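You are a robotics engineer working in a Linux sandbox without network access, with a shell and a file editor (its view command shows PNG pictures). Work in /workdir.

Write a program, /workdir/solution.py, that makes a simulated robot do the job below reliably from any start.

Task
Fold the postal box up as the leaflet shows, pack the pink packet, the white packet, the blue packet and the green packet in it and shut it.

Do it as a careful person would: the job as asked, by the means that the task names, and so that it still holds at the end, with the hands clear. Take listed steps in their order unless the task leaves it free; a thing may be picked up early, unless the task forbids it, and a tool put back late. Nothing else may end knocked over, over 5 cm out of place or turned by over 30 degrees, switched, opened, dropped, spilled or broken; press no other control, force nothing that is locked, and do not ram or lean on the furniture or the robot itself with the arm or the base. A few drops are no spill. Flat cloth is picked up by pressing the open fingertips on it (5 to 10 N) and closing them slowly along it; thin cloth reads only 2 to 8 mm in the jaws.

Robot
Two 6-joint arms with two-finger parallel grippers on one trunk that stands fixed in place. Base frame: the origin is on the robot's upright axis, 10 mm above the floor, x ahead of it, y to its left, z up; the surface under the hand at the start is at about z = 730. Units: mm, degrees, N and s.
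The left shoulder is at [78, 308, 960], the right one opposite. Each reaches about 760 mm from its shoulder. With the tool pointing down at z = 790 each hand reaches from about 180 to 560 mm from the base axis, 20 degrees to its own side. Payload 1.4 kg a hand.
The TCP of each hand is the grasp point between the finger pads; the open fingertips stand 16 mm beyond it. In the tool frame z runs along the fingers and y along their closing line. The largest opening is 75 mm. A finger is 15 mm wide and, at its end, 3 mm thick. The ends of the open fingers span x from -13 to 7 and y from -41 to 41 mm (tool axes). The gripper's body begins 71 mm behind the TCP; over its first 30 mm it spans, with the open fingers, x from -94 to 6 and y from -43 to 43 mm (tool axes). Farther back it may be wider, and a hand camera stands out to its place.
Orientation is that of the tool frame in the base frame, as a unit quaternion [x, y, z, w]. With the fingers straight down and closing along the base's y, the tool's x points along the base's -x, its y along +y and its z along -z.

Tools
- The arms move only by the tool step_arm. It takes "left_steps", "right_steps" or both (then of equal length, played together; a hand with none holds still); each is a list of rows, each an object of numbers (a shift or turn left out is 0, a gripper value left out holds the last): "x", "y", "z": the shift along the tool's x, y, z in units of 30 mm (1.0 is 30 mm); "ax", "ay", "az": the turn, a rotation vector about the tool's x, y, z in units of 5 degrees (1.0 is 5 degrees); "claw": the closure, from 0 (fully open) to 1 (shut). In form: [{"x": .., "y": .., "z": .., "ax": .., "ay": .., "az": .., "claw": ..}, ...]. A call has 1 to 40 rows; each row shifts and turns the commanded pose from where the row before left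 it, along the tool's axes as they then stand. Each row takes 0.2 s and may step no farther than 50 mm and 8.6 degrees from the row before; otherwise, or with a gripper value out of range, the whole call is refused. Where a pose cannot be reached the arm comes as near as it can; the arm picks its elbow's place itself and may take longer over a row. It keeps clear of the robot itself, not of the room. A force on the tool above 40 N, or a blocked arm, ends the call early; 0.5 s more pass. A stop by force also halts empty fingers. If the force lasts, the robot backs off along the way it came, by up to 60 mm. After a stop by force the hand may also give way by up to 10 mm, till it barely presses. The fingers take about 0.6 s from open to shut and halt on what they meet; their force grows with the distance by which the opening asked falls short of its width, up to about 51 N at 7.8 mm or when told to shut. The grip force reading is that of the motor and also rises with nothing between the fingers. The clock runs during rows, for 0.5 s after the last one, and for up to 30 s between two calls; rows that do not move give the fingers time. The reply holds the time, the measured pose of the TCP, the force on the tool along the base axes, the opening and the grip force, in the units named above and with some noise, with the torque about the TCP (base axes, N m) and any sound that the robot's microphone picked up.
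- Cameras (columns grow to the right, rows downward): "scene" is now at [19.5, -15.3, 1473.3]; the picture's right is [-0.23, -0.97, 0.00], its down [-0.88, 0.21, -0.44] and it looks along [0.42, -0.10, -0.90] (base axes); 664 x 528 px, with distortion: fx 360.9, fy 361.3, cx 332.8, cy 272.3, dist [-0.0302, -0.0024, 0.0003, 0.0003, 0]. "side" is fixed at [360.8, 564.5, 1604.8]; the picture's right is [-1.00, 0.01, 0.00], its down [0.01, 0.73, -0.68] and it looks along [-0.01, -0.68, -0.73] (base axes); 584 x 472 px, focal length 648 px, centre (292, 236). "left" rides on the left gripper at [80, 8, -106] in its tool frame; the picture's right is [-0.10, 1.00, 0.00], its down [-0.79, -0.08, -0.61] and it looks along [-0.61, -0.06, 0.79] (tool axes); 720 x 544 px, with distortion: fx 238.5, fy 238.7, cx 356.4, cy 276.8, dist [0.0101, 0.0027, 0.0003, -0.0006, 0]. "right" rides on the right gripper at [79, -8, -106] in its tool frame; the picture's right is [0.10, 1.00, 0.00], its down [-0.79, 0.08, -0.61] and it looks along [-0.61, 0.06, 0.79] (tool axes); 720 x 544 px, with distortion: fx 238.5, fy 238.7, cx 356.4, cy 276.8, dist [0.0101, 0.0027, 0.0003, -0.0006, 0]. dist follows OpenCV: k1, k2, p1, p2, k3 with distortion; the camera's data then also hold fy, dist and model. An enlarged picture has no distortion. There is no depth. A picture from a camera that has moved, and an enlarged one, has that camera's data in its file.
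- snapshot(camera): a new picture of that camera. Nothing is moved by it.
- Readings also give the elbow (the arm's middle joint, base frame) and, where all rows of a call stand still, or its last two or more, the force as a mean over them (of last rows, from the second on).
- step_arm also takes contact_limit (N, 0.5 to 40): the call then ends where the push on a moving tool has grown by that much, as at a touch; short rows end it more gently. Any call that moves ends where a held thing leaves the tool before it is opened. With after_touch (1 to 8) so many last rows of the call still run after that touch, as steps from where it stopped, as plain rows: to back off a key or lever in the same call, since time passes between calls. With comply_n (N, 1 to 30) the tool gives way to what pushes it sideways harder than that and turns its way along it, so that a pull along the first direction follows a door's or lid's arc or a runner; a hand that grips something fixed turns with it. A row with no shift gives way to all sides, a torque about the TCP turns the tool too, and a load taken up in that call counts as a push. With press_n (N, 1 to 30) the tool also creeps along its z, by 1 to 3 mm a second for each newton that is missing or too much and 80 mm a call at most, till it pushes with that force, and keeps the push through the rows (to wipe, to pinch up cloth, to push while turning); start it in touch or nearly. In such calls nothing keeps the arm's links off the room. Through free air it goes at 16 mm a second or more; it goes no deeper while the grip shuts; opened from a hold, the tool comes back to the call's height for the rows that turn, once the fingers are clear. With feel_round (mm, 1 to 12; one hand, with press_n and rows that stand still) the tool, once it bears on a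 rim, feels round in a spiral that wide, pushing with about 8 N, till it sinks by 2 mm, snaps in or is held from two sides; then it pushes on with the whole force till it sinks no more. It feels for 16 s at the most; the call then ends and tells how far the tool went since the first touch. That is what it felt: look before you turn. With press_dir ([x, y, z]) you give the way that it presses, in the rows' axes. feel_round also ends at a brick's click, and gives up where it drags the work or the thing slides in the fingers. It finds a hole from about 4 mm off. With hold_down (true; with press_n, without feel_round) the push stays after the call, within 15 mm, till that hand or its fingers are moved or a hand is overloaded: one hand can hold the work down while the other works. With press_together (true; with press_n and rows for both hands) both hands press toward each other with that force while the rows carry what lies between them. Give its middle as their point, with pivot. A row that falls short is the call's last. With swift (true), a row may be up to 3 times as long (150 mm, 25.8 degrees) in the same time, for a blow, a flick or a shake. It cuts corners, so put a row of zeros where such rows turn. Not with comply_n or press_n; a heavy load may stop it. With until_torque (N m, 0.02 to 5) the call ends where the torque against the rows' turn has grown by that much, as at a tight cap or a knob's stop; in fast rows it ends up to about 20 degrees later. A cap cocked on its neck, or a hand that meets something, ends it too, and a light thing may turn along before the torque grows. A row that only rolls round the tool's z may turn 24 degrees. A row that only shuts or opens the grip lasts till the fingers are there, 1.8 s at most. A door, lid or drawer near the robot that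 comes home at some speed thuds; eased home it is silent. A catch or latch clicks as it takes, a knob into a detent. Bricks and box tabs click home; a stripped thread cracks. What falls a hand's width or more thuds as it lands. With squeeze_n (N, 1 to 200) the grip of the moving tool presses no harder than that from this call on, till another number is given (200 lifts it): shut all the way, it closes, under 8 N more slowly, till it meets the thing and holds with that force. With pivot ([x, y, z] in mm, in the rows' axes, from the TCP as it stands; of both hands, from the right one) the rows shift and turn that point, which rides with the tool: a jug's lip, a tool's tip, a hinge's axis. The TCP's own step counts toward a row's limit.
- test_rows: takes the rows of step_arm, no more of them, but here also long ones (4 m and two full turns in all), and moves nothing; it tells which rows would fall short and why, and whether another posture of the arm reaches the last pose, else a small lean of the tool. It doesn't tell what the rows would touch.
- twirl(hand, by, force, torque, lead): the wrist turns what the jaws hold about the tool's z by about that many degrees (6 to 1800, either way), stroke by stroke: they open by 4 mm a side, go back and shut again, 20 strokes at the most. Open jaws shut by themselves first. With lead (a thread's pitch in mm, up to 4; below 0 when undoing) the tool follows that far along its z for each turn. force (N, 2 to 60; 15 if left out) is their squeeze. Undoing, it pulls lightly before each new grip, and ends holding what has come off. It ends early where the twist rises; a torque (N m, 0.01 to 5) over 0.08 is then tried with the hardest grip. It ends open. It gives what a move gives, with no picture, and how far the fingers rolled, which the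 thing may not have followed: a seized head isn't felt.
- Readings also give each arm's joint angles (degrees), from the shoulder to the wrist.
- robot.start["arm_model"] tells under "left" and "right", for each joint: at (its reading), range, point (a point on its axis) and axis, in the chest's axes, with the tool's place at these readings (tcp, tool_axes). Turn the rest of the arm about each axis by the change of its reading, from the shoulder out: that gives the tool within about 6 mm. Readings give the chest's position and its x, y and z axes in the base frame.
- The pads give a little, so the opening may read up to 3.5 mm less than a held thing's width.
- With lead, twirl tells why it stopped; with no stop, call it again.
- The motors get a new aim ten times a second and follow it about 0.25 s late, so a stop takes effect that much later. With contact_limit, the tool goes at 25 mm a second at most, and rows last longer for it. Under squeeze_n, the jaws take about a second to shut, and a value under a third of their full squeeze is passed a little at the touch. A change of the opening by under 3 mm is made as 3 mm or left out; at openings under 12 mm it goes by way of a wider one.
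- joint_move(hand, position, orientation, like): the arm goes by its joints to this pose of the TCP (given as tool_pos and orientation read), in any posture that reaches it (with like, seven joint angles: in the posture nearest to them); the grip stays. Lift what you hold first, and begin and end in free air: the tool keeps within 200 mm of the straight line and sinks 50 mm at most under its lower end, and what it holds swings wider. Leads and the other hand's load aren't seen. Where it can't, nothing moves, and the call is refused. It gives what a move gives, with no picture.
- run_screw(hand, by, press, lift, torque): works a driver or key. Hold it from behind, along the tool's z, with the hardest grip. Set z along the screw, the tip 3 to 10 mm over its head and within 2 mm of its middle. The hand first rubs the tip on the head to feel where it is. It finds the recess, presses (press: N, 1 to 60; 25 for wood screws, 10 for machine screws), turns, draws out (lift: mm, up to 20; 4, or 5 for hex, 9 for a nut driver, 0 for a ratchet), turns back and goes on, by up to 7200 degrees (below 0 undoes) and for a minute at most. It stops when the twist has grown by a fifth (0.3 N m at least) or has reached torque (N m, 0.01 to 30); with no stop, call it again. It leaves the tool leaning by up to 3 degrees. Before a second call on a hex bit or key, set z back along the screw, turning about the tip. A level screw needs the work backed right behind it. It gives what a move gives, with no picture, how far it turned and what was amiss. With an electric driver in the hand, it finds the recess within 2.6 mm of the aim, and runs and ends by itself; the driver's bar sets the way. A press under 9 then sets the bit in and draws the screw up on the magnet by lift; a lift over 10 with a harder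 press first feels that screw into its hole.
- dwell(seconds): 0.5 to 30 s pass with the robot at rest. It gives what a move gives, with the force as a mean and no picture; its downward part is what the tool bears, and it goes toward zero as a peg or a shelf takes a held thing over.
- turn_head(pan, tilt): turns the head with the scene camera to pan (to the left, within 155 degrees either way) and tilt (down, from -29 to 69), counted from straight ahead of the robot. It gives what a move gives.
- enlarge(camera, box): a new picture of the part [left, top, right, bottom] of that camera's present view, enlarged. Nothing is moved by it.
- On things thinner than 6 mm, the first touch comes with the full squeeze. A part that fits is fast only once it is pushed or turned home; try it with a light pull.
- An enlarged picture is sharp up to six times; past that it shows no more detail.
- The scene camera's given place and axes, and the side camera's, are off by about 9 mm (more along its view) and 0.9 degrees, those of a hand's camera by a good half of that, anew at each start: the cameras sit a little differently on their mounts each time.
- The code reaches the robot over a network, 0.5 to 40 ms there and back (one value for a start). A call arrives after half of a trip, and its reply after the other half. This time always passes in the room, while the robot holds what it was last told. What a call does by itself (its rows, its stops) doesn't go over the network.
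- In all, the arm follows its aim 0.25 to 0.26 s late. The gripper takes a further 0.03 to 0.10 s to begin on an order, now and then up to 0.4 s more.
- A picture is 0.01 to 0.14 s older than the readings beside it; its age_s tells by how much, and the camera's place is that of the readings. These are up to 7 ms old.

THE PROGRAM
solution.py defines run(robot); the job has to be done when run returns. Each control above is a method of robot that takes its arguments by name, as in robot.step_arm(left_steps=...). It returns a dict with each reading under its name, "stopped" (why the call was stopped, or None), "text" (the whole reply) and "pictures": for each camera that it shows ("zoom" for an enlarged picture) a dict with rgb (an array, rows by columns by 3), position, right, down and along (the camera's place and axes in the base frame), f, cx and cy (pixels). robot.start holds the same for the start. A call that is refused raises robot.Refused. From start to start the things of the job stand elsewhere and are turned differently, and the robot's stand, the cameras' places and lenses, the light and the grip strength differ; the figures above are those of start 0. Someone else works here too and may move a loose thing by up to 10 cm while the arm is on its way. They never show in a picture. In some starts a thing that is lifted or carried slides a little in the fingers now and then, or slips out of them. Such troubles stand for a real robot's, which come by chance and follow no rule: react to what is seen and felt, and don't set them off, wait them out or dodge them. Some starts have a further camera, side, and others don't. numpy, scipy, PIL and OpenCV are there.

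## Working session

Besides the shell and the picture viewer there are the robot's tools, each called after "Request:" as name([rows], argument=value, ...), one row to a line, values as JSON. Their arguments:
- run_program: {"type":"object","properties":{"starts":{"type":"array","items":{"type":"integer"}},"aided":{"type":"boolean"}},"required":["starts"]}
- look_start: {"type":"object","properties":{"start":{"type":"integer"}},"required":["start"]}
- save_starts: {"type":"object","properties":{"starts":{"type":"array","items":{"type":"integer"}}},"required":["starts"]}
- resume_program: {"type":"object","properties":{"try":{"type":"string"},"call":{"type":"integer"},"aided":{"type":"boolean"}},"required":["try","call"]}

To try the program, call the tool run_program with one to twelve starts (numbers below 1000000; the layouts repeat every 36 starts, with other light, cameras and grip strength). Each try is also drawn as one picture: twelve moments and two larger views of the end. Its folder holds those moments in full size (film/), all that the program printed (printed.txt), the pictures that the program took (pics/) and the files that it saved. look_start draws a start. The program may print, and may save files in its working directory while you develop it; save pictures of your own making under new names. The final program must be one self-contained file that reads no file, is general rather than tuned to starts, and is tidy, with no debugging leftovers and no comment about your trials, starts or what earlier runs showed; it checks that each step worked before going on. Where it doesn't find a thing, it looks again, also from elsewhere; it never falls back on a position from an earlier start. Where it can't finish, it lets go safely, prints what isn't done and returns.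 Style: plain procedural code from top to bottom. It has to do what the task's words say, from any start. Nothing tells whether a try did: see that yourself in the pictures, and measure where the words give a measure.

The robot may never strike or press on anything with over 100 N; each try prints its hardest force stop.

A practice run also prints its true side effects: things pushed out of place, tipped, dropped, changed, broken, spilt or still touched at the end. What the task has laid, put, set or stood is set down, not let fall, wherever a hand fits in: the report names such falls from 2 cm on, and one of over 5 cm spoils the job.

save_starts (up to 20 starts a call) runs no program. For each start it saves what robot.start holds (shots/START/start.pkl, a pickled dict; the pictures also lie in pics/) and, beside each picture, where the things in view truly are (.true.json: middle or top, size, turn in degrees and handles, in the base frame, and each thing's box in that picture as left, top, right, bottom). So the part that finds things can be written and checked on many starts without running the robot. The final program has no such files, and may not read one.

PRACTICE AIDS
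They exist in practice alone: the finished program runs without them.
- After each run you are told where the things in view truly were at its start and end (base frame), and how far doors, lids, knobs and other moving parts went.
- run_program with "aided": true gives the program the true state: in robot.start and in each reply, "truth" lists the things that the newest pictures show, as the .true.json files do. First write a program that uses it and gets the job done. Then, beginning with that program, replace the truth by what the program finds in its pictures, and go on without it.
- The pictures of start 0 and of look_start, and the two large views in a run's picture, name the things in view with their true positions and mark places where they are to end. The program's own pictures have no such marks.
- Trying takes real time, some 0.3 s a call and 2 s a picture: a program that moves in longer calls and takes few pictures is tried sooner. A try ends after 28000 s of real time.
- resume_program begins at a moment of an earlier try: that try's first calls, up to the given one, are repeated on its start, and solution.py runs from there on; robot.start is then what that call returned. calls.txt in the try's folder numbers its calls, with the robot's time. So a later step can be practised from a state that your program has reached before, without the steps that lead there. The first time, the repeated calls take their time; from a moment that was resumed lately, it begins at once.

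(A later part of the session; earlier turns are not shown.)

```bash
cd /workdir && cat src/k_job.py; cat dev/harness.py
```

```text
# ---------------------------------------------------------------- the job, step by step

def springs_back_to(bent):
    """About where a crease comes to rest after it was bent that far."""
    return max(0.6 * (bent - 13), 0)


def survey(robot):
    """The arms are measured against the blank, so all is done again if that was moved meanwhile."""
    wake(robot)
    for attempt in range(4):
        S["cal"] = dict.fromkeys(SIDE, CAL_MEAN)
        find_blank()
        if robot.start.get("truth") is not None: S.pop("T", 0); S["T"] = S["box"] @ inv(gather([])[1])
        leaflet = find_leaflet()
        spot_packets("scene", PACKETS)
        map_table(leaflet, scene_picture())
        measured = all(calibrate(hand, attempt) for hand in SIDE)
        view, _ = fit_view(box_picture(), inv(S["scene"]) @ S["box"], (24, 16, 10, 6, 4, 3))
        moved = flat_numbers(inv(S["box"]) @ S["scene"] @ view)
        log("moved", moved * 10)
        if measured and norm(moved * (1, 1, 3)) < 3:
            look_at_packets()
            spots = MAP[(S["table"] > 50) & (S["clear"] > 49) & (MAP[..., 0] > 230)]
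            S["spots"] = spots[sight_gaps(S["scene"], spots, BODY) > 12]
            return
    raise GiveUp("the hands' cameras cannot be matched with the flat box")


def with_less_roll(make, roll):
    """As long as the box cannot be towed, moves in which the hand rolls less have to do where the full ones are out of reach."""
    return [{**move, "cost": move["cost"] + 2 * less} for less in ((0,) if standing_walls() else (0, 9, 17)) for move in make(roll - less)]


def twin_angle(name):
    """The other angle at which a panel shows the scene camera much the same outline."""
    _, out, up = carry(inv(S["box"] @ crease_frame(name)), S["scene"][:3, 3])
    return S["folds"][name] - 2 * np.degrees(np.arctan2(out, up))


def fold_up(name, least, wanted):
    """Lift a panel off the table and over-bend it until it stays at about the wanted angle."""
    misses = 0
    for _ in range(24):
        if (now := S["folds"][name]) >= least:
            return
        if now < 29 + 5 * (misses % 3):
            moves = with_less_roll(partial(lift_moves, name, (-1.6, -1.2, -2.6)[misses % 3]), 44)
            lift(move := {**arrange(lambda: choose(moves)), "seat": misses % 2 and now < 10})
            S["folds"][name] = 0.75 * now + 18
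        else:
            moves = with_less_roll(partial(nip_moves, name, min(wanted / 0.6 + 18 + 6 * misses, 150 if "side" in name else 175)), 36)
            nip(move := {**arrange(lambda: choose(moves)), "linger": 6 * ("side" in name and now > 45)})
            S["folds"][name] = max(springs_back_to(move["folds"][name].max() - 9), now)
        look(name)
        misses = 0 if S["folds"][name] > now + 8 else misses + 1
        least -= 1.5 * (now > 0.8 * least and misses > 0)
        if misses > 1:
            S["shunned"].append((move["hand"], move["path"][2]))
        if misses % 3 == 2 and min(S["folds"][name], twin_angle(name)) > 4:
            S["folds"][name] = twin_angle(name)
    raise GiveUp(f"the {name} does not stay up")


def fold_ear(name, more=0):
    """Push or twist an ear in, whichever suits the arms better. A back ear has to go farther, or its corner wedges the rising wall."""
    least, end = (82 + more, 157) if "back" in name else (71 + more, 147)
    holds = floor_holds(grid((-170, -50, 50, 120), (-40, 40)), 10)
    for tries in range(8):
        if (now := S["folds"][name]) > least - 1.5 * tries:
            return
        end = min(end + 4 * (now > 64), 163)
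        pushes = ear_moves(name, end)
        twists = [{**move, "cost": move["cost"] + less / 3} for less in (0, 30, 60) if not less or springs_back_to(end - less) > now + 30
                  for move in twist_moves(name, end - less)]
        move = arrange(lambda: best_found(choose(moves, holds) for moves in (pushes, twists)), 20)
        if lead_panel(move) if "squeeze" in move else push(move):
            S["folds"][name] = springs_back_to(move["folds"][name].max())
        look(name)
        if S["folds"][name] < min(now + 10, 64):
            S["shunned"].append((move["hand"], move["path"][3]))
    raise GiveUp(f"the {name} does not stay in")


def square_sides():
    """A side that leans out holds its ears too high. A grip from above stands it up again."""
    for name in ("left side", "right side"):
        if S["folds"][name] < 76:
            tow(arrange(lambda: choose(tow_moves([name], [EYE])), 10))
            look(name)


def fold_sides():
    """The side that is easier to reach comes first; the box can then be towed by it."""
    ratings = {name: (choose(with_less_roll(partial(lift_moves, name, -1.6), 44)) or {"score": -99})["score"] for name in ("right side", "left side")}
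    for name in sorted(ratings, key=ratings.get, reverse=True):
        fold_up(name, 81, 85)


def fold_front():
    """Each round does what the three creases call for next, until both tabs were heard to click and the wall stands.
    Where rolling the wall over is not enough, the other hand presses on its top as well."""
    holds, rails = floor_holds(grid((-55, -25), (-40, 0, 40)), 18), rail_holds((-55, 55, -85, 85), (0, -18, -33))
    depths, rolled = cycle((0.5, -0.5, 2)), False
    for _ in range(S.get("tries", 12)):
        front, top, inner = (S["folds"][name] for name in ("front", "top", "inner"))
        creased = top + inner >= 55
        if front < 60:
            square_sides()
            for name in ("left front ear", "right front ear"):
                fold_ear(name, -9)
        if front < 30 and not creased:
            fold_up("inner", 12 - 2 * front - top, 18)
            moves = raise_moves()
            push(arrange(lambda: choose(moves, holds), 10))
            S["folds"].update(RAISED)
        elif not creased:
            moves = crease_moves(next(depths))
            if lead_panel(arrange(lambda: choose(moves, holds), 12)):
                S["folds"].update(CREASED)
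        else:
            moves = roll_moves() if front < 78 else front_moves([(68, z, 0, 40, 0, 0, 90, 90, 90) for z in (85, 14)])
            roll_front(rolled and try_arrange(lambda: with_rail(moves, holds, rails), 10) or arrange(lambda: choose(moves, holds), 15))
            S["folds"].update(SPRUNG)
            rolled = True
        look("front", "inner", others=[LOCKED if creased else CREASED])
        if S["folds"]["top"] + S["folds"]["inner"] < 55 or front < 30 and not creased:
            S["folds"].update({name: min(S["folds"][name], RAISED[name]) for name in ("top", "inner")})
        if S["folds"]["front"] > 82 and S["clicks"] < 2:
            take_hold(hold := choose(rail_holds((0, -30, 30), [0])))
            log("rail", hold and here(hold["hand"]), S["robot"].folds.get("top"))
            leave_hold(hold)
            look("front", "inner", others=[SPRUNG])
        if S["folds"]["front"] > 82 and S["clicks"] >= 2:
            break
    if S["folds"]["front"] < 82:
        raise GiveUp("the front wall's tabs do not lock")
    S["locked"] = LOCKED


def fold_lid_parts():
    """The wings and the flap are creased while the lid still lies flat, where it can be pressed on."""
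    fold_up("flap", 50, 58)
    for name in ("right wing", "left wing"):
        fold_up(name, 86, 95)


def fold_back():
    """The lid is hoisted until a fingertip has room under it, and then pushed up."""
    holds = floor_holds(grid((0, 20, 45), (-30, 0, 30)), 14, {"back": 90, "lid": 18})
    for tries in range(7):
        back, lid = S["folds"]["back"], S["folds"]["lid"]
        for name in ("left back ear", "right back ear"):
            fold_ear(name, -12 if back > 14 else 3 if lid > back + 15 else -5)
        if back > 20 - tries:
            return
        if carry(crease_frame("lid"), (0, 155, 0))[2] < 38 - 2 * tries:
            moves = hoist_moves(42)
            lead_panel(arrange(lambda: choose(moves, holds), 15))
            S["folds"].update(back=9, lid=7)
        else:
            moves = back_moves()
            push(arrange(lambda: choose(moves, holds), 0))
            S["folds"]["back"] = 27
        look("back", "lid", others=[{"back": 5, "lid": 30}])
    raise GiveUp("the back wall does not come up")


def pack(name):
    """A packet that cannot be carried into the box from where it lies is laid elsewhere first, or drawn nearer if no hand can take it."""
    for _ in range(12):
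        look("back")
        look_at_packets()
        if is_packed(name):
            return
        if move := try_arrange(lambda: choose(carry_moves(name, free_slots(name), (0,))), 5, name):
            carry_packet(move)
        elif move := try_arrange(lambda: choose(take_moves(name)), -45, name) and fetch_move(name):
            log("fetch", name, flat_numbers(S["packets"][name]), move["hand"], flat_numbers(S["box"] @ move["goal"]), round(move["score"]))
            carry_packet(move)
        elif move := try_arrange(lambda: choose(draw_moves(name)), 5, name):
            draw_packet(move)
        else:
            return


def pack_all():
    """A packet that cannot be got at waits until the others are out of its way."""
    for _ in range(3):
        for name in PACKETS:
            if not is_packed(name):
                pack(name)
    if left := [name for name in PACKETS if not is_packed(name)]:
        raise GiveUp(f"no hand gets the {' or the '.join(left)} packet into the box")


def shut_lid():
    """Once the flap is behind the front wall, the lid is pressed home until it lies level."""
    for _ in range(S.get("tries", 7)):
        if S["folds"]["back"] + S["folds"]["lid"] < 164:
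            swings = swing_moves(), stop_holds(1, {"back": 90, "lid": 62})
            tucks = tuck_moves(), stop_holds(-1, {"back": 90, "lid": 62})
            shut(swing := arrange(lambda: plan_shutting(swings, tucks), 5))
            S["shunned"].append((swing["tuck"]["hand"], swing["tuck"]["path"][5]))
            look("back", "lid", "flap", others=[AJAR])
        else:
            presses = floor_holds(grid([50], (-20, 0, 20)), 6, height=44)
            take_hold(press := arrange(lambda: choose(presses), 0))
            level = tip_pose(press["hand"])[2, 3] < 55
            log("press", here(press["hand"]))
            leave_hold(press)
            look("lid", "left wing", "right wing", others=[AJAR])
            if level and S["folds"]["back"] + S["folds"]["lid"] > 175.5 and min(S["folds"]["left wing"], S["folds"]["right wing"]) > 35:
                return
    raise GiveUp("the lid does not stay shut")


def let_go():
    """Open the hands, and take them up and away."""
    for hand in SIDE:
        try:
            set_jaws(hand, min(S["width"][hand] + 20, 75))
            if tip_pose(hand)[2, 3] < 120:
                slide(hand, shift(0, 0, 60) @ tip_pose(hand), 8)
            park(hand)
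        except (GiveUp, S["robot"].Refused) as trouble:
            print(f"The {hand} arm stays where it is: {trouble}")


def list_steps():
    return [("fold the sides up", fold_sides),
            *[(f"fold the {name} in", partial(fold_ear, name)) for name in ("left front ear", "right front ear", "left back ear", "right back ear")],
            ("roll the front wall over the ears", fold_front),
            ("fold the lid's flap and wings", fold_lid_parts),
            ("fold the back wall up", fold_back),
            ("pack the packets", pack_all),
            ("shut the lid", shut_lid)]


def run(robot):
    steps = list_steps()
    try:
        survey(robot)
        while steps:
            S["shunned"] = []
            steps[0][1]()
            del steps[0]
        print("The box is folded, packed and shut.")
    except (GiveUp, robot.Refused) as trouble:
        let_go()
        print(f"Stopped because {trouble}. Not done: " + ", ".join(words for words, _ in steps) + ".")
# dev harness: loads src/*.py into one namespace, logs calls, checkpoints state
import glob,pickle,os,sys,time,copy
import numpy as np
np.set_printoptions(precision=1,suppress=True,linewidth=200)
for _f in sorted(glob.glob('/workdir/src/[a-z]_*.py')): exec(compile(open(_f).read(),_f,'exec'))
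_out=[None]
def log(*a):
    a=[round(float(x),1) if isinstance(x,(float,np.floating)) else x for x in a]
    if _out[0]: print(f"[{S['robot'].n}]",*a,file=_out[0],flush=True)
    else: print(*a)
class Log:
    def __init__(s,robot,n=0):
        s.r=robot;s.start=robot.start;s.Refused=robot.Refused;s.n=n;s.truth=robot.start.get('truth');s.folds={};s.box=None
        s.f=open('log.pkl','wb');pickle.dump((n,'start',{},robot.start),s.f)
    def __getattr__(s,n):
        def f(**k):
            s.n+=1
            r=getattr(s.r,n)(**k);pickle.dump((s.n,n,k,r),s.f);s.f.flush();s.truth=r.get('truth')
            s.folds.update(truefolds(s.truth or []));s.box=truebox(s.truth or []) or s.box
            for l in r['text'].split('\n'):
                if 'sound' in l or 'click' in l or 'heard' in l or 'short' in l: log('TEXT',l)
            return r
        return f
def readlog(p):
    out=[]
    with open(rundir(p)+'/log.pkl','rb') as f:
        while True:
            try: out.append(pickle.load(f))
            except EOFError: return out
def rundir(p):
    r,s=p if isinstance(p,tuple) else (p,'*')
    return glob.glob(f'/workdir/runs/{int(r):03d}_start{s}')[0]
def checkpoint(name):
    pickle.dump((S['robot'].n,{k:v for k,v in S.items() if k!='robot'}),open(f'ck_{name}.pkl','wb'));log('CHECKPOINT',name)
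def load(run,name):
    n,st=pickle.load(open(f'{rundir(run)}/ck_{name}.pkl','rb'));S.update(st);S['trace']=0;S.setdefault('unsure',set());S.setdefault('locked',LOCKED if st['folds']['front']>82 else {});S['shunned']=[];S['doubts']=0;'spots' in st or 'clear' not in st or mkspots();S.setdefault('seen',dict(S['folds']));S.setdefault('pictures',pickle.load(open('/workdir/shots/25/start.pkl','rb'))['pictures']);return n
def begin(robot,run=None,name=None):
    _out[0]=open('o.txt','w')
    n=load(run,name) if run else 0
    S['robot']=Log(robot,n)
    return S['robot']
NAMES={'front wall':'front','wall top':'top','inner wall':'inner','back wall':'back','lid flap':'flap','left lid wing':'left wing','right lid wing':'right wing'}
def truefolds(things):
    return {NAMES.get(t['name'][11:],t['name'][11:]):t['now'] for t in things if 'now' in t and t['name'].startswith('postal box')}
def truebox(things):
    t=[t for t in things if t['name']=='postal box']
    return (t[0]['centre'],t[0]['yaw']-90,t[0]['tilt']) if t else None
def zoom(at,half=110):
    pic=S['scene_picture'];x,y=to_pixels(pic,carry(inv(S['scene']),at)).astype(int).tolist()
    return S['robot'].enlarge(camera='scene',box=[x-half,y-int(half*.79),x+half,y+int(half*.79)])
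def tell(msg='',cam=None):
    r=S['robot'].snapshot(camera=cam) if cam else zoom(carry(S['box'],[-30,0,40]),130)
    log(msg,truebox(r['truth']),sf(truefolds(r['truth'])))
    return r
DOWN=turn(1,180)
def ori(heading,lean,side=0,roll=0):
    # box frame; fingers lean toward heading by lean; roll 0: camera side faces heading
    return turn(2,heading)@turn(1,-lean)@turn(0,side)@turn(0,180)@turn(2,roll)
def at(p,R): return S['box']@shift(np.array(p,float))@R
def here(h): return (inv(S['box'])@tip_pose(h))[:3,3]
def jm(h,q):
    if np.shape(q)==(4,4): q=tip_joints(h,q)
    assert joint_room(q)>-8,q
    a=S['want'][h];n=int(np.abs(q-a).max()/6)+1
    follow(h,np.linspace(a,q,n+1)[1:])
def st(h,m=''): log(m,h,'tip',here(h),'want',(inv(S['box'])@tip_pose(h,S['want'][h]))[:3,3],'dq',S['q'][h]-S['want'][h],'F',S['box'][:3,:3].T@S['reply'][h+'_ft_force'],S['width'][h],S['reply'][h+'_finger_force'])
PARK=np.array([-45,10,80,80,90,0.])
def bf(*f): return S['box'][:3,:3]@f
def sync(r):
    c,yaw,_=truebox(r['truth']);S['box']=flat_pose(c[0],c[1],yaw)
def truth_state(things):
    S.setdefault('folds',{n:0. for n in CREASES});S.setdefault('packets',{});S.setdefault('obstacles',[])
    S['folds'].update(truefolds(things))
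    if truebox(things): c,yaw,_=truebox(things);S['box']=flat_pose(c[0],c[1],yaw)
    for t in things:
        if t['name']=='packet':
            n=min(PACKETS,key=lambda n:norm(np.sort(PACKETS[n])-np.sort(t['size'])));S['packets'][n]=flat_pose(*t['centre'][:2],t['yaw'])
def true_leaflet(t):
    F=flat_pose(*t['centre'][:2],t['yaw'])
    if F[:2,1]@F[:2,3]<0: F=F@turn(2,180)
    return [(F@shift(0,-96,0)@turn(0,60)@shift(0,152,-60),(210,152,60))]
def see(msg=''):
    r=tell(msg);truth_state(r['truth'])
def sidez(half=120,at=(0,0,40)):
    x,y=to_pixels(S['side_picture'],carry(inv(S['side'])@S['box'],at)).astype(int).tolist()
    return S['robot'].enlarge(camera='side',box=[max(x-half,0),max(0,y-int(half*.8)),min(x+half,583),min(471,y+int(half*.8))])
def felt(h):
    q=S['q'][h];J=np.array([force_lead(h,q[None],f)[0] for f in np.eye(3)]).T
    w=1/np.array([.3,.8,.7,.5,.5,.5])
    return S['box'][:3,:3].T@np.linalg.lstsq(J*w[:,None],(aimed_joints(h)-q)*w,rcond=None)[0]
def trace(move,i):
    if S.get('trace'):
        h=move['hand'];t=S['robot'].truth or [];f=truefolds(t);b=truebox(t)
        R=lambda v:' '.join(f'{x:.0f}' for x in v)
        log(i,' '.join(f"{short(k)} {v[i]:.0f}/{f.get(k,np.nan):.0f}" for k,v in move['folds'].items()),' '.join(f'{short(k)} {f.get(k,np.nan):.0f}' for k in S.get('watch',())),'| err',R(here(h)-move['tips'][i][:3,3]),'| F',R(felt(h)),'w',R([S['width'][h],S['reply'][h+'_finger_force']]),'| box',R(flat_numbers(inv(S['box'])@S['T']@flat_pose(*b[0][:2],b[1]))) if b else '',b and b[2])
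def short(k): return ''.join(w[0] for w in k.split()).upper() if ' ' in k else k
def sf(f): return ' '.join(f'{short(k)} {f[k]:.0f}' for k in CREASES if abs(f.get(k,0))>.6)
def seeall(msg=''):
    for p,h in (((100,0,30),70),((-100,0,30),70),((-115,0,10),25),((-250,0,30),70)):
        try: truth_state(sidez(h,p)['truth'])
        except Exception as e: pass
    log(msg,flat_numbers(S['box']),sf(S['folds']))
def spantrace(move,roll,width):
    if S.get('trace'):
        h=move['hand'];t=S['robot'].truth or [];f=truefolds(t);b=truebox(t)
        R=lambda v:' '.join(f'{x:.0f}' for x in v)
        T=inv(S['box']@move['bearing'])@tip_pose(h)@inv(move['lie'])@shift(0,-S['width'][h]/2,0)
        log(' '.join(f"{short(k)} {f.get(k,np.nan):.0f}" for k in list(move['folds'])+list(S.get('watch',()))),'| roll',R([roll,unmotion(T)[3]]),'at',R(T[:3,3]),'| F',R(move['bearing'][:3,:3].T@felt(h)),'w',R([width,S['width'][h],S['reply'][h+'_finger_force']]),'| box',R(flat_numbers(inv(S['box'])@S['T']@flat_pose(*b[0][:2],b[1]))) if b else '')
def why(moves,holds=None):
    from collections import Counter
    for h in SIDE:
        ms=within_reach(h,moves,240);ok=with_room(ms);c=Counter()
        for m in ms[:60]:
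            balls=robot_balls(h,m['path'],m['widths']);near=balls[...,4:,:];out=[]
            g={k:block_gaps(near,*b) for k,b in work_blocks(S['box']@m.get('boxes',EYE),m.get('folds')).items()};g['table']=near[...,2]-near[...,3]
            for k,x in g.items():
                out.append((1.5*x[:,:BODY-4].min()-3,k+' body'))
                if k not in m['touch']: out.append((3*x[:,BODY-4:].min()-3,k+' finger'))
            for k,b in zip(('plate','mast','leaflet'),trunk_blocks()+S['obstacles']): out.append((block_gaps(near,*b).min()-8,k))
            if min(out)[0]<12: c[min(out)[1]]+=1
        log('why',h,'reach',len(ms),'top',ms and round(ms[0]['score']),'room',len(ok),'best',ok and round(max(m['score']+m['spare'] for m in ok)),dict(c),'holds',holds and len(with_room(within_reach(OTHER[h],holds,300))))
def dry(s,name='end'): S.update(pickle.load(open(f'/tmp/dry/{s}/ck_{name}.pkl','rb'))[1])
def seeback():
    # back fold from the lid's true middle
    for p in ((-230,0,50),(-130,0,130)):
        t=sidez(40,p)['truth'];truth_state(t)
        for x in t:
            if x['name']=='postal box lid':
                c=carry(inv(S['box']),np.array(x['centre'])-(0,0,S['table_z']));a=np.arange(-5,110,.5)
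                P=(crease_frame('lid',{'back':a})@(0,86.5,0,1))[:,:3];S['folds']['back']=a[norm(P-c,axis=1).argmin()];log('back',S['folds']['back'],'lid',S['folds']['lid']);return
def history(run,*names):
    last=None
    for n,c,k,r in readlog(run):
        f=truefolds(r.get('truth') or []);v=tuple(round(f[x]) if x in f else None for x in names)
        if v!=last and any(x is not None for x in v): print(n,c[:4],''.join(x[0] for x in k if x.endswith('_steps')),*['-' if x is None else x for x in v],end=' | ');last=v
    print()
def rejoin(robot,run,name,call):
    # resume at a moment without a checkpoint
    robot=begin(robot,run,name);robot.n=call
    if robot.start['truth']:
        take_readings(robot.start);S['want']=dict(S['q']);S['aim']={h:read_tcp(robot.start,h) for h in SIDE};S['unsure']=set(SIDE)
    seeall();park(*SIDE);return robot
def towto(*p):
    tow(choose(tow_moves(['front','left side','right side'],between(EYE,inv(S['box'])@flat_pose(*p),40,10))));park(*SIDE);see()

def gather(names):
    box=S['robot'].box
    return dict(S['robot'].folds),box and S.get('T',EYE)@flat_pose(*box[0][:2],box[1])
def true_look(picture,moved,more):
    if S['robot'].start.get('truth') is None: S['tl']=({},None,moved);return
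    got,box=gather(moved);S['tl']=(got,box,moved)
    with open('looks.pkl','ab') as f: pickle.dump(dict(n=S['robot'].n,picture=picture,more=more,moved=moved,scene=S['scene'],box=S['box'],folds=dict(S['folds']),packets=dict(S['packets']),true=got,truebox=box),f)
    if S.get('cheat',0): S['folds'].update({k:v for k,v in got.items() if k in moved or abs(v-S['folds'][k])>3})
def after_look(agreement,share):
    got,box,moved=S.pop('tl')
    pickle.dump((S['robot'].n,{k:v for k,v in S.items() if k!='robot'}),open(f'ck_{S["robot"].n}.pkl','wb'))
    log('look',flat_numbers(S['box']).round(),'err',box is not None and flat_numbers(inv(box)@S['box']),f'{agreement:.2f} {share:.2f}',' '.join(f"{short(k)} {S['folds'][k]:.0f}/{got.get(k,np.nan):.0f}" for k in CREASES if k in moved or abs(got.get(k,np.nan)-S['folds'][k])>4))

def job(robot,run=None,name=None,first=0,last=99):
    # steps: 0 sides, 1-4 ears, 5 front, 6 parts, 7 back, 8-11 pack, 12 lid
    robot=begin(robot,run,name);t=time.time()
    try:
        if not run: survey(robot);checkpoint('cal')
        for i,(w,f) in enumerate(list_steps()):
            if first<=i<=last: S['shunned']=[];f();checkpoint(f's{i}');log('DONE',i,w,round(time.time()-t))
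    except (GiveUp,robot.Refused) as e: log('GIVEUP',e);checkpoint('end')
def rep(m,h):
    if S.get('trace'): log(m,S['width'][h],'z',here(h)[2],'tilt',round(np.degrees(np.arcsin(-(inv(S['box'])@tip_pose(h))[0,2]))),'F',felt(h).round(),*[S['robot'].folds.get(k) for k in ('front','top','inner')],S['clicks'],S["robot"].box and S["robot"].box[2])
def mkspots():
    q=S['q'];S['q']=dict.fromkeys(SIDE,PARKED);spots = MAP[(S["table"] > 50) & (S["clear"] > 49) & (MAP[..., 0] > 230)]
    S["spots"] = spots[sight_gaps(S.get("scene",shift(20,-15,740)), spots, BODY) > 12];S['q']=q;return spots
def pickup(robot,run,call,folds={}):
    # resume an unaided try (after rebuild.py) at a moment with parked arms
    robot=begin(robot,run,'cal');robot.n=call
    r=robot.dwell(seconds=.5);take_readings(r);S['want']=dict(S['q']);S['aim']={h:read_tcp(r,h) for h in SIDE};S['unsure']=set(SIDE)
    for h in SIDE: settle(h)
    S['folds'].update(folds)
    for b in ([150,100,520,400],[230,180,400,320],[330,180,520,330],[200,250,400,400],[330,250,520,400]):
        t=robot.enlarge(camera='scene',box=b)['truth'];S['folds'].update(truefolds(t))
        for x in t:
            if x['name']=='packet': S['packets'][min(PACKETS,key=lambda n:norm(np.sort(PACKETS[n])-np.sort(x['size'])))]=S['T']@flat_pose(*x['centre'][:2],x['yaw'])
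    S['box']=gather([])[1];S['folds']={k:max(v,0) for k,v in S['folds'].items()};S['seen']=dict(S['folds']);S['locked']=LOCKED if S['folds']['front']>82 else {}
    log('pickup',flat_numbers(S['box']),sf(S['folds']));look();return robot
```

```bash
cd /workdir && sed -n 262,300p src/h_fold.py; cat src/d_move.py; cat src/b_box.py
```

```text
def bear_through(move, first, last, jaws=None, sinking=None):
    """Play poses one at a time, adding to the aims what the joints were held back by.
    With sinking, the hand keeps whatever height its push has brought it to, and stops once it is that low.
    It is then not aimed far below the table, which it would strike when the card gives way."""
    hand, hold = move["hand"], move.get("hold")
    braced, misses = np.zeros(3), [0]
    jaws = np.broadcast_to(move["widths"] if jaws is None else jaws, len(move["tips"]))
    aims = None if S["unsure"] else S["aim"]
    for i in list(range(first, last + 1)) + [last]:
        brace = -0.6 * move["forces"][i] * (1, 1, 0)
        if hold:
            place = S["want"][hold["hand"]]
            yielded = "lead" in hold and norm((tip_pose(hold["hand"]) - tip_pose(hold["hand"], place))[:3, 3]) > 2.5
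            if yielded:
                hold["lead"] = np.clip(hold["lead"] + 0.8 * (place - S["q"][hold["hand"]]), -MOST_LEAD, MOST_LEAD)
            if yielded or aims is not S["aim"] or norm(brace - braced) > 0.6 + 0.05 * norm(hold["forces"][-1]):
                braced, aims = brace, S["aim"]
                follow(hold["hand"], [place], S["box"][:3, :3] @ (hold["forces"][-1] + brace), lead=hold.get("lead", 0.0))
        goal = S["box"] @ move["tips"][i]
        if sinking:
            goal[2, 3] = tip_pose(hand)[2, 3]
            if goal[2, 3] < sinking:
                return True
        if not follow(hand, [tip_joints(hand, goal)], S["box"][:3, :3] @ move["forces"][i], lead=move.get("lead", 0.0),
                      lowest=-3 if sinking else -np.inf, jaws=jaws[i]):
            return bool(sinking and tip_pose(hand)[2, 3] < sinking)
        if sinking:
            goal[2, 3] = tip_pose(hand)[2, 3]
        move["lead"] = np.clip(move.get("lead", 0.0) + 0.8 * (tip_joints(hand, goal) - S["q"][hand]), -MOST_LEAD, MOST_LEAD)
        trace(move, i)
        misses.append(norm((tip_pose(hand) - goal)[:3, 3]))
        if min(misses[-2:]) > move.get("slack", 13) and not sinking:
            return False
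    return not sinking


def push(move):
    log("push", move["hand"], move["score"])
# ---------------------------------------------------------------- moving

def read_tcp(reply, hand):
    m = shift(reply[hand + "_tool_pos"])
    m[:3, :3] = Rotation.from_quat(reply[hand + "_orientation"]).as_matrix()
    return m


def take_readings(reply):
    """Note joint angles (sharpened by the finer position reading) and openings."""
    S["reply"] = reply
    S["clicks"] = S.get("clicks", 0) + reply["text"].count("click")
    for hand in SIDE:
        q = np.delete(reply[hand + "_joint angles"], 2)
        places = (foot(hand) @ arm_frames(hand, q + np.vstack([np.zeros(6), 0.01 * np.eye(6)]))[-1])[:, :3, 3]
        slope = (places[1:] - places[0]).T / 0.01
        miss = reply[hand + "_tool_pos"] - places[0]
        S["q"][hand] = q + slope.T @ np.linalg.solve(slope @ slope.T + 2 * np.eye(3), miss)
        S["width"][hand] = reply[hand + "_width"]


ROW_UNITS = {"x": 30, "y": 30, "z": 30, "ax": 5, "ay": 5, "az": 5}


def step_row(a, b):
    return {key: float(value / size) for value, (key, size) in zip(unmotion(inv(a) @ b), ROW_UNITS.items())}


def send(hand, rows, **options):
    """One call for one hand. Gives why it ended early, if it did."""
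    reply = S["robot"].step_arm(**{hand + "_steps": rows}, **options)
    take_readings(reply)
    short = re.search(r"out of reach.*?row (\d+).*?short by ([\d.]+) mm and ([\d.]+)", reply["text"])
    stopped = reply["stopped"] or short and short[0]
    if reply["stopped"]:
        S["aim"] = {arm: read_tcp(reply, arm) for arm in SIDE}
        S["unsure"] = set(SIDE)
    elif short:
        steps = np.array([[row.get(key, 0.0) * size for key, size in ROW_UNITS.items()] for row in rows[:int(short[1])]])
        steps[-1] *= max(1 - norm((float(short[2]), 3 * float(short[3]))) / (norm(steps[-1] * (1, 1, 1, 3, 3, 3)) + 1e-6), 0)
        for step in steps:
            S["aim"][hand] = S["aim"][hand] @ motion(step)
        S["unsure"].add(hand)
    if stopped: log("STOPPED", stopped)
    if stopped and "left the tool" not in stopped:
        S["shunned"].append((hand, S["q"][hand]))
    return stopped


def play(hand, path, jaws=None, carrying=False, **options):
    """Send a hand along a list of joint aims, one row each. False if it was stopped on the way."""
    poses = [S["aim"][hand]]
    for tcp in foot(hand) @ arm_frames(hand, path)[-1]:
        poses += between(poses[-1], tcp, 45, 8)
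    grips = [{}] * len(poses)
    if jaws is not None:
        widths = np.interp(np.linspace(0, 1, len(poses)), np.linspace(0, 1, np.size(jaws)), np.ravel(jaws))
        grips = [{"claw": float(np.clip(1 - width / 75, 0, 1))} for width in widths]
    todo = list(zip(poses, grips))[1:]
    resumed = 0
    while todo:
        todo[:1] = [(pose, todo[0][1]) for pose in between(S["aim"][hand], todo[0][0], 46, 8.2)]
        part = todo[:40]
        starts = [S["aim"][hand]] + [pose for pose, _ in part]
        rows = [{**step_row(start, pose), **grip} for start, (pose, grip) in zip(starts, part)]
        stopped = send(hand, rows, **options)
        if not stopped:
            S["aim"][hand], todo = part[-1][0], todo[40:]
            continue
        # Card that stops touching both fingers also ends a call; that is no reason to give up.
        left_at = re.search(r"row (\d+).*left the tool", stopped)
        resumed += 1
        if carrying or not left_at or resumed > 4:
            return False
        todo = todo[min(int(left_at.group(1)), len(part)) - 1:]
    return True


def aimed_joints(hand):
    return arm_joints(hand, inv(foot(hand)) @ S["aim"][hand])


def aimed_tip(hand):
    return tip_pose(hand, aimed_joints(hand))


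# The joints are springs with friction: N m per degree, and degrees that each trails its aim.
STIFFNESS = np.array([1.4, 1.4, 1.4, 0.175, 0.175, 0.175])
TRAIL = np.array([0.25, 0.8, 0.7, 0.45, 0.5, 0.45])
MOST_LEAD = np.array([4, 4, 4, 12, 12, 4])


def force_lead(hand, q, force, spot=(0, 0, 0)):
    """How far the aims must lead joint angles q for the hand to push with force at that spot of it."""
    tips = tip_pose(hand, q[:, None] + np.vstack([np.zeros(6), 0.01 * np.eye(6)]))
    places = tips[..., :3, 3] + (tips[..., :3, :3] * np.reshape(spot, (-1, 1, 1, 3))).sum(-1)
    levers = (places[:, 1:] - places[:, :1]) / np.radians(0.01) / 1000
    return (levers * np.reshape(force, (-1, 1, 3))).sum(-1) / STIFFNESS


def follow(hand, path, force=(0, 0, 0), spot=(0, 0, 0), lead=0.0, lowest=-np.inf, **options):
    """Take the joints along path, making up for friction, with the fingertips pushing with force.
    Where that aims them below lowest, they push down that much less."""
    path = np.asarray(path)
    change = np.diff(np.vstack([S["want"][hand], path]), axis=0)
    change[0] = path[0] - S["q"][hand]
    aims = path + TRAIL * np.tanh(change / 0.08) + force_lead(hand, path, force, spot) + lead
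    if (below := lowest - tip_pose(hand, aims[-1])[2, 3]) > 0:
        easing = force_lead(hand, path, (0, 0, 5), spot)
        aims += easing * below / (tip_pose(hand, aims[-1] + easing[-1]) - tip_pose(hand, aims[-1]))[2, 3]
    if len(aims) == 1:
        aims = np.nan_to_num(np.linspace(aimed_joints(hand) - aims[0], 0, 4)[1:]) + aims
    S["want"][hand] = path[-1]
    done = play(hand, np.clip(aims, JOINT_LOW + 0.5, JOINT_HIGH - 0.5), **options)
    if not done:
        S["want"][hand] = S["q"][hand]
    return done


def slide(hand, tips, step=10.0, force=(0, 0, 0), **options):
    """Take the fingertips in straight lines through the given poses, step mm a row."""
    poses = [tip_pose(hand, S["want"][hand])]
    for tip in np.reshape(tips, (-1, 4, 4)):
        poses += between(poses[-1], tip, step, min(6.0, step))
    path = tip_joints(hand, poses[1:])
    path = path[np.isfinite(path).all(1)]
    return len(path) > 0 and follow(hand, path, force, **options)


def set_jaws(hand, width, squeeze_n=200):
    for _ in range(3):
        if not send(hand, [{"claw": float(np.clip(1 - width / 75, 0, 1))}, {}], squeeze_n=squeeze_n):
            break
# ---------------------------------------------------------------- the box

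# Box frame: origin under the middle of the floor, x to the front wall, y to the right side, z up.
CARD = 3.0
PACKETS = {"pink": (70, 44, 26), "white": (72, 42, 19), "blue": (66, 46, 21), "green": (68, 42, 28)}
RAISED = {"front": 50, "top": 3, "inner": 22}
CREASED = {"front": 36, "top": 52, "inner": 18}
SPRUNG = {"front": 50, "top": 55, "inner": 50}
AJAR = {"back": 50, "lid": 45, "flap": 50}
LOCKED = {"front": 90, "top": 78, "inner": 102, "left side": 89, "right side": 89, "left front ear": 90, "right front ear": 90}


def mirrored(half):
    return half + [(x, -y) for x, y in half[::-1]]


def list_panels():
    """name: (parent, point on the crease, way from the crease outward, outline in the flat blank)."""
    panels = {
        "floor": (None, None, None, mirrored([(91.6, 106.5), (-91.6, 106.5)])),
        "front": ("floor", (91.6, 0), (1, 0), mirrored([(139.6, 108), (91.6, 108)])),
        "top": ("front", (139.6, 0), (1, 0), mirrored([(146.4, 103.6), (139.6, 104)])),
        "inner": ("top", (146.4, 0), (1, 0), mirrored([(192.6, 41.5), (195.5, 43), (195.5, 75), (192.6, 76.5),
                                                       (192.6, 100.8), (146.4, 103.6)])),
        "back": ("floor", (-91.6, 0), (-1, 0), mirrored([(-91.6, 106.5), (-139.6, 106.5)])),
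        "lid": ("back", (-139.6, 0), (-1, 0), mirrored([(-139.6, 102.5), (-312.5, 102.5)])),
        "flap": ("lid", (-312.5, 0), (-1, 0), mirrored([(-312.5, 97.4), (-352.3, 85.4)])),
    }
    for s, name in ((1, "right "), (-1, "left ")):
        for part, parent, crease, way, outline in (
                ("side", "floor", (0, 106.5), (0, 1),
                 [(88.2, 106.5), (88.2, 154.5), (-88.2, 154.5), (-88.2, 106.5)]),
                ("front ear", name + "side", (88.2, 131), (1, 0),
                 [(88.2, 110), (148.2, 110), (148.2, 142.5), (128.4, 152.5), (88.2, 152.5)]),
                ("back ear", name + "side", (-88.2, 131), (-1, 0),
                 [(-88.2, 152.5), (-123.4, 152.5), (-143.5, 142.5), (-143.5, 110), (-88.2, 110)]),
                ("wing", "lid", (-226, 102.1), (0, 1),
                 [(-145, 102.5), (-146.8, 109.3), (-155.7, 121.3), (-170.7, 132.2), (-189.5, 142),
                  (-290.3, 142), (-305.8, 102.5)])):
            panels[name + part] = (parent, (crease[0], s * crease[1]), (way[0], s * way[1]),
                                   [(x, s * y) for x, y in outline][::s])
    return panels


PANELS = list_panels()
# A crease's frame in the flat blank: x along it, y out across its panel, z toward the box's inside.
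CREASES = {name: shift(*at, CARD / 2) @ turn(2, np.degrees(np.arctan2(way[1], way[0])) - 90)
           for name, (parent, at, way, _) in PANELS.items() if parent}


def crease_turn(name, degrees):
    return CREASES[name] @ turn(0, degrees) @ inv(CREASES[name])


def panel_poses(box, folds):
    """For each panel, the transform from the flat blank to where the panel now is."""
    poses = {"floor": box}
    for name, (parent, _, _, _) in PANELS.items():
        if parent:
            poses[name] = poses[parent] @ crease_turn(name, folds.get(name, 0.0))
    return poses


def crease_frame(name, folds=None):
    """The crease's frame in the box frame, turned with its panel."""
    return panel_poses(EYE, {**S["folds"], **(folds or {})})[name] @ CREASES[name]


def pose_stack(box, folds):
    return np.array(list(panel_poses(box, folds).values()))


def list_edges():
    """Frames along the panels' outlines in the flat blank (x along the edge, y outward), and the panel of each."""
    frames, owners = [], []
    for number, (_, _, _, outline) in enumerate(PANELS.values()):
        corners = np.array(outline, float)
        for a, b in zip(corners, np.roll(corners, -1, 0)):
            length, way = norm(b - a), unit(b - a)
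            for t in np.linspace(3, length - 3, int(length / 4)) if length > 9 else []:
                frames.append(shift(*a + way * t, CARD / 2) @ turn(2, np.degrees(np.arctan2(-way[1], -way[0]))))
                owners.append(number)
    return np.array(frames), np.array(owners)


def draw_blank():
    """The number of the panel at each millimetre of the flat blank, from (-400, -200) on."""
    numbers = np.full((400, 640), 255, np.uint8)
    for number, (_, _, _, outline) in enumerate(PANELS.values()):
        cv2.fillPoly(numbers, [np.int32(np.round(np.add(outline, (400, 200))))], number)
    return numbers


EDGES, EDGE_PANEL = list_edges()
BLANK = draw_blank()
OUTLINES = [np.array([np.insert(outline, 2, z, 1) for z in np.linspace(0.3, CARD - 0.3, 4)]) for _, _, _, outline in PANELS.values()]
# Those of the edges that are cut, not creased.
CUT = BLANK[tuple(np.int32((EDGES @ (0, 1.6, 0, 1))[:, 1::-1] + (200.5, 400.5)).T)] == 255


def panel_hits(poses, points):
    """Where the ray from the origin through each point meets each panel: 1 is at the point, inf is a miss."""
    eye, goals = carry(inv(poses), [(0, 0, 0)]), carry(inv(poses), points)
    share = (CARD / 2 - eye[..., 2]) / (goals[..., 2] - eye[..., 2] + 1e-9)
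    x, y = (np.clip(eye[..., i] + share * (goals[..., i] - eye[..., i]) + middle + 0.5, 0, size).astype(int)
            for i, middle, size in ((0, 400, 639), (1, 200, 399)))
    return np.where((BLANK[y, x] == np.arange(len(poses))[:, None]) & (share > 0), share, np.inf)
```

```bash
cd /workdir/dev && cat t_tuck.py; cat ../runs/120_start367/o.txt | tail -40; python3 t_tuck.py 120 367 117 pick | head -120
```

```text
from t_pk import *
# t_tuck.py run start checkpoint-run checkpoint-name [from]
r=(sys.argv[1],sys.argv[2]);load((sys.argv[3],r[1]),sys.argv[4]);B=S['box'];a=int(sys.argv[5]) if len(sys.argv)>5 else 0;last=None
for n,c,k,rp in readlog(r):
    t=rp.get('truth') or [];bx=truebox(t);S['folds'].update(truefolds(t))
    if bx: B=S['T']@flat_pose(*bx[0][:2],bx[1])
    if n>=a and c=='step_arm':
        h='left' if 'left_steps' in k else 'right'
        take_readings(rp);f=S['folds'];T=inv(B)@tip_pose(h);w=S['width'][h]
        p=carry(T,[(0,w/2,0),(0,-w/2,0)]);p=p[np.argsort(p[:,0])];L=inv(crease_frame('lid'));I=lambda v:' '.join(f'{x:.0f}' for x in v)
        if 45<T[2,3]<180 and w>10: print(n,h[0],I(f[x] for x in('back','lid','flap')),'|',I(carry(L,p[0])[1:]),'|',I(carry(L,p[1])[1:]),'| onflap',I(carry(inv(crease_frame('flap')),p[1])[1:]),'| edge',I(carry(crease_frame('flap'),(0,40,0))[::2]),f'w{w:.0f}',*(['B',I(flat_numbers(B))] if last is None or norm(flat_numbers(B)-last)>2.5 else []));last=flat_numbers(B)
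[1249] settle False 0.1
[1250] settle False 0.1
[1255] pickup [491.9 -49.1  67.5] front 90 top 78 inner 102 back 28 flap 55 RS 89 RFE 90 RBE 90 RW 89 LS 89 LFE 90 LBE 90 LW 86
[1256] look [491. -48.  68.] err [0.2 1.5 0.2] 0.79 1.00 LW 90/86
[1256] CHECKPOINT pick
[1256] shut right 38.0
[1314] look [494. -44.  68.] err [1.  1.2 0.7] 0.81 1.00 back 50/49 lid 51/51 flap 42/45 LW 90/86
[1314] GIVEUP the lid does not stay shut
[1314] shut right 41.8
[1376] look [507. -28.  69.] err [ 0.9  1.9 -0. ] 0.84 1.00 back 51/50 lid 53/54 flap 43/44 LW 90/86
[1376] shut right 32.8
[1449] look [514. -18.  69.] err [0.9 1.2 0.4] 0.89 1.00 back 51/50 lid 53/54 flap 42/44 LW 90/86
[1449] shut right 24.2
[1510] look [524.  -7.  69.] err [0.1 1.6 0.8] 0.89 1.00 back 51/50 lid 53/54 flap 43/44 LW 90/86
[1510] GIVEUP the lid does not stay shut
[1510] CHECKPOINT end
1283 l 90 63 55 | 210 43 | 237 111 | onflap 128 11 | edge 99 107 w75 B 493 -51 69
1284 l 90 63 55 | 134 -46 | 202 -15 | onflap 4 -33 | edge 99 107 w75
1285 l 90 63 55 | 137 -8 | 206 22 | onflap 37 -14 | edge 99 107 w75
1286 l 90 68 55 | 135 -6 | 205 21 | onflap 36 -14 | edge 103 90 w75
1287 l 90 68 55 | 136 -6 | 206 21 | onflap 36 -15 | edge 103 89 w75
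1294 l 90 71 55 | 149 -7 | 214 17 | onflap 38 -24 | edge 105 81 w69
1295 l 90 69 55 | 154 -7 | 212 17 | onflap 36 -22 | edge 103 88 w63
1296 l 90 69 55 | 153 -7 | 206 17 | onflap 33 -17 | edge 103 89 w58
1297 l 90 69 55 | 146 -7 | 198 18 | onflap 29 -11 | edge 103 89 w58
1298 l 90 74 56 | 146 -6 | 198 20 | onflap 31 -9 | edge 106 70 w58
1299 l 90 77 56 | 148 -5 | 199 22 | onflap 33 -9 | edge 107 61 w58
1300 l 90 81 56 | 145 -6 | 198 17 | onflap 28 -11 | edge 107 44 w58
1301 l 90 82 56 | 145 -6 | 199 17 | onflap 29 -12 | edge 107 43 w58
1303 l 90 85 50 | 141 -6 | 214 10 | onflap 34 -25 | edge 109 35 w75
1304 l 90 86 41 | 129 -6 | 204 -2 | onflap 22 -22 | edge 113 36 w75
1305 l 90 86 39 | 128 -6 | 203 -9 | onflap 17 -25 | edge 114 37 w75
1306 l 90 87 25 | 130 -5 | 205 -7 | onflap 26 -20 | edge 118 41 w75
1307 l 90 88 23 | 131 -5 | 206 -7 | onflap 28 -19 | edge 119 42 w75
1308 l 90 88 19 | 131 -5 | 206 -7 | onflap 29 -17 | edge 119 44 w75
1309 l 83 66 45 | 138 -14 | 205 20 | onflap 37 -8 | edge 90 127 w75 B 495 -45 68
1343 l 85 70 45 | 228 34 | 243 104 | onflap 123 24 | edge 99 108 w75
1344 l 85 70 45 | 142 -52 | 211 -23 | onflap 10 -43 | edge 99 107 w75
1345 l 85 70 45 | 144 -13 | 213 16 | onflap 39 -17 | edge 99 107 w75
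1346 l 86 76 45 | 143 -6 | 214 17 | onflap 41 -17 | edge 104 85 w75
1347 l 85 74 45 | 144 -7 | 214 20 | onflap 43 -15 | edge 102 96 w75
1354 l 85 72 60 | 127 -9 | 190 19 | onflap 25 -6 | edge 95 92 w69 B 497 -41 69
1356 l 85 73 68 | 123 -19 | 181 7 | onflap 9 -5 | edge 93 85 w63
1357 l 86 78 54 | 119 -29 | 174 -8 | onflap -6 -5 | edge 102 76 w58
1358 l 86 79 54 | 117 -27 | 172 -7 | onflap -7 -4 | edge 103 71 w58
1360 l 87 85 54 | 118 -28 | 173 -8 | onflap -7 -5 | edge 105 47 w58
1361 l 87 87 53 | 118 -29 | 172 -7 | onflap -6 -3 | edge 105 39 w58
1362 l 87 89 37 | 115 -26 | 170 -6 | onflap -6 -4 | edge 112 39 w58
1363 l 87 90 28 | 115 -25 | 170 -6 | onflap -5 -4 | edge 115 42 w58
1365 l 88 88 43 | 118 -6 | 191 7 | onflap 19 -7 | edge 110 38 w75
1366 l 88 88 43 | 118 -6 | 192 3 | onflap 16 -11 | edge 110 38 w75
1367 l 90 86 40 | 119 -6 | 194 -7 | onflap 12 -19 | edge 114 36 w75
1368 l 90 87 30 | 121 -5 | 196 -6 | onflap 17 -17 | edge 117 39 w75
1369 l 90 87 25 | 121 -5 | 196 -5 | onflap 19 -15 | edge 118 41 w75 B 501 -39 69
1370 l 90 87 26 | 121 -5 | 195 -8 | onflap 17 -17 | edge 118 41 w75 B 508 -29 69
1371 l 83 65 44 | 131 -25 | 196 11 | onflap 24 -9 | edge 88 133 w75
1416 l 84 70 44 | 227 42 | 239 111 | onflap 125 33 | edge 97 112 w74
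1417 l 84 70 44 | 140 -47 | 208 -17 | onflap 14 -37 | edge 97 111 w74
1418 l 84 70 44 | 142 -7 | 211 23 | onflap 43 -10 | edge 97 111 w74
1419 l 85 74 44 | 145 -6 | 215 19 | onflap 43 -15 | edge 103 93 w74
1420 l 85 74 44 | 142 -7 | 212 19 | onflap 41 -14 | edge 103 93 w74
1427 l 85 73 55 | 129 -13 | 192 15 | onflap 23 -7 | edge 98 93 w69 B 508 -26 69
1429 l 85 76 56 | 119 -28 | 178 -4 | onflap -1 -6 | edge 100 81 w63
1431 l 86 77 53 | 121 -28 | 174 -6 | onflap -4 -5 | edge 102 79 w58
1432 l 86 79 53 | 119 -26 | 173 -6 | onflap -5 -4 | edge 103 71 w58
1433 l 86 84 53 | 119 -29 | 173 -8 | onflap -6 -5 | edge 105 50 w58
1434 l 87 88 47 | 118 -26 | 172 -6 | onflap -5 -3 | edge 108 39 w58
1435 l 87 89 37 | 117 -25 | 172 -6 | onflap -4 -4 | edge 112 39 w58
1436 l 87 89 34 | 117 -25 | 172 -5 | onflap -4 -4 | edge 113 40 w58
1438 l 88 86 44 | 121 -7 | 194 9 | onflap 21 -8 | edge 110 44 w75
1439 l 89 87 39 | 119 -5 | 194 3 | onflap 18 -11 | edge 113 37 w75
1440 l 90 86 36 | 119 -6 | 194 -7 | onflap 13 -18 | edge 115 37 w75
1441 l 90 86 35 | 122 -6 | 197 -7 | onflap 16 -20 | edge 115 38 w75
1442 l 90 87 28 | 122 -4 | 197 -5 | onflap 19 -16 | edge 118 40 w75 B 513 -22 69
1443 l 90 87 28 | 122 -5 | 197 -7 | onflap 18 -17 | edge 118 40 w75 B 515 -19 69
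1444 l 83 65 44 | 136 -19 | 202 16 | onflap 32 -9 | edge 89 131 w75
1477 l 85 71 44 | 225 39 | 240 108 | onflap 123 30 | edge 99 106 w75
1478 l 85 71 44 | 137 -44 | 207 -16 | onflap 13 -35 | edge 99 106 w75
1479 l 85 71 44 | 144 -11 | 213 16 | onflap 40 -16 | edge 99 106 w75
1480 l 85 74 44 | 145 -6 | 215 20 | onflap 44 -15 | edge 103 93 w75
1481 l 85 75 44 | 142 -7 | 213 18 | onflap 41 -15 | edge 104 91 w75
1488 l 85 73 55 | 127 -15 | 190 13 | onflap 21 -7 | edge 98 93 w69 B 516 -15 69
1490 l 85 73 64 | 125 -19 | 182 8 | onflap 11 -5 | edge 94 89 w64
1491 l 86 77 56 | 121 -27 | 176 -5 | onflap -3 -6 | edge 101 76 w58
1492 l 86 79 53 | 117 -26 | 172 -6 | onflap -6 -3 | edge 103 71 w58
1494 l 86 84 53 | 117 -28 | 172 -8 | onflap -6 -4 | edge 105 49 w58
1495 l 87 88 48 | 118 -27 | 173 -6 | onflap -5 -4 | edge 108 39 w58
1496 l 87 89 39 | 117 -26 | 172 -6 | onflap -4 -4 | edge 111 39 w58
1497 l 87 90 26 | 116 -25 | 171 -6 | onflap -4 -5 | edge 115 42 w58
1499 l 88 88 42 | 118 -6 | 192 7 | onflap 19 -7 | edge 110 38 w75
1500 l 88 88 41 | 118 -6 | 192 2 | onflap 16 -11 | edge 111 38 w75
1501 l 90 86 36 | 119 -6 | 194 -6 | onflap 13 -17 | edge 115 37 w75
1502 l 90 87 28 | 121 -5 | 196 -7 | onflap 17 -17 | edge 118 40 w75
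1503 l 90 87 27 | 121 -5 | 196 -6 | onflap 18 -16 | edge 118 41 w75 B 525 -8 69
1504 l 90 87 27 | 121 -5 | 195 -7 | onflap 17 -16 | edge 118 41 w75
1505 l 83 66 44 | 134 -20 | 200 15 | onflap 30 -8 | edge 90 129 w75
```

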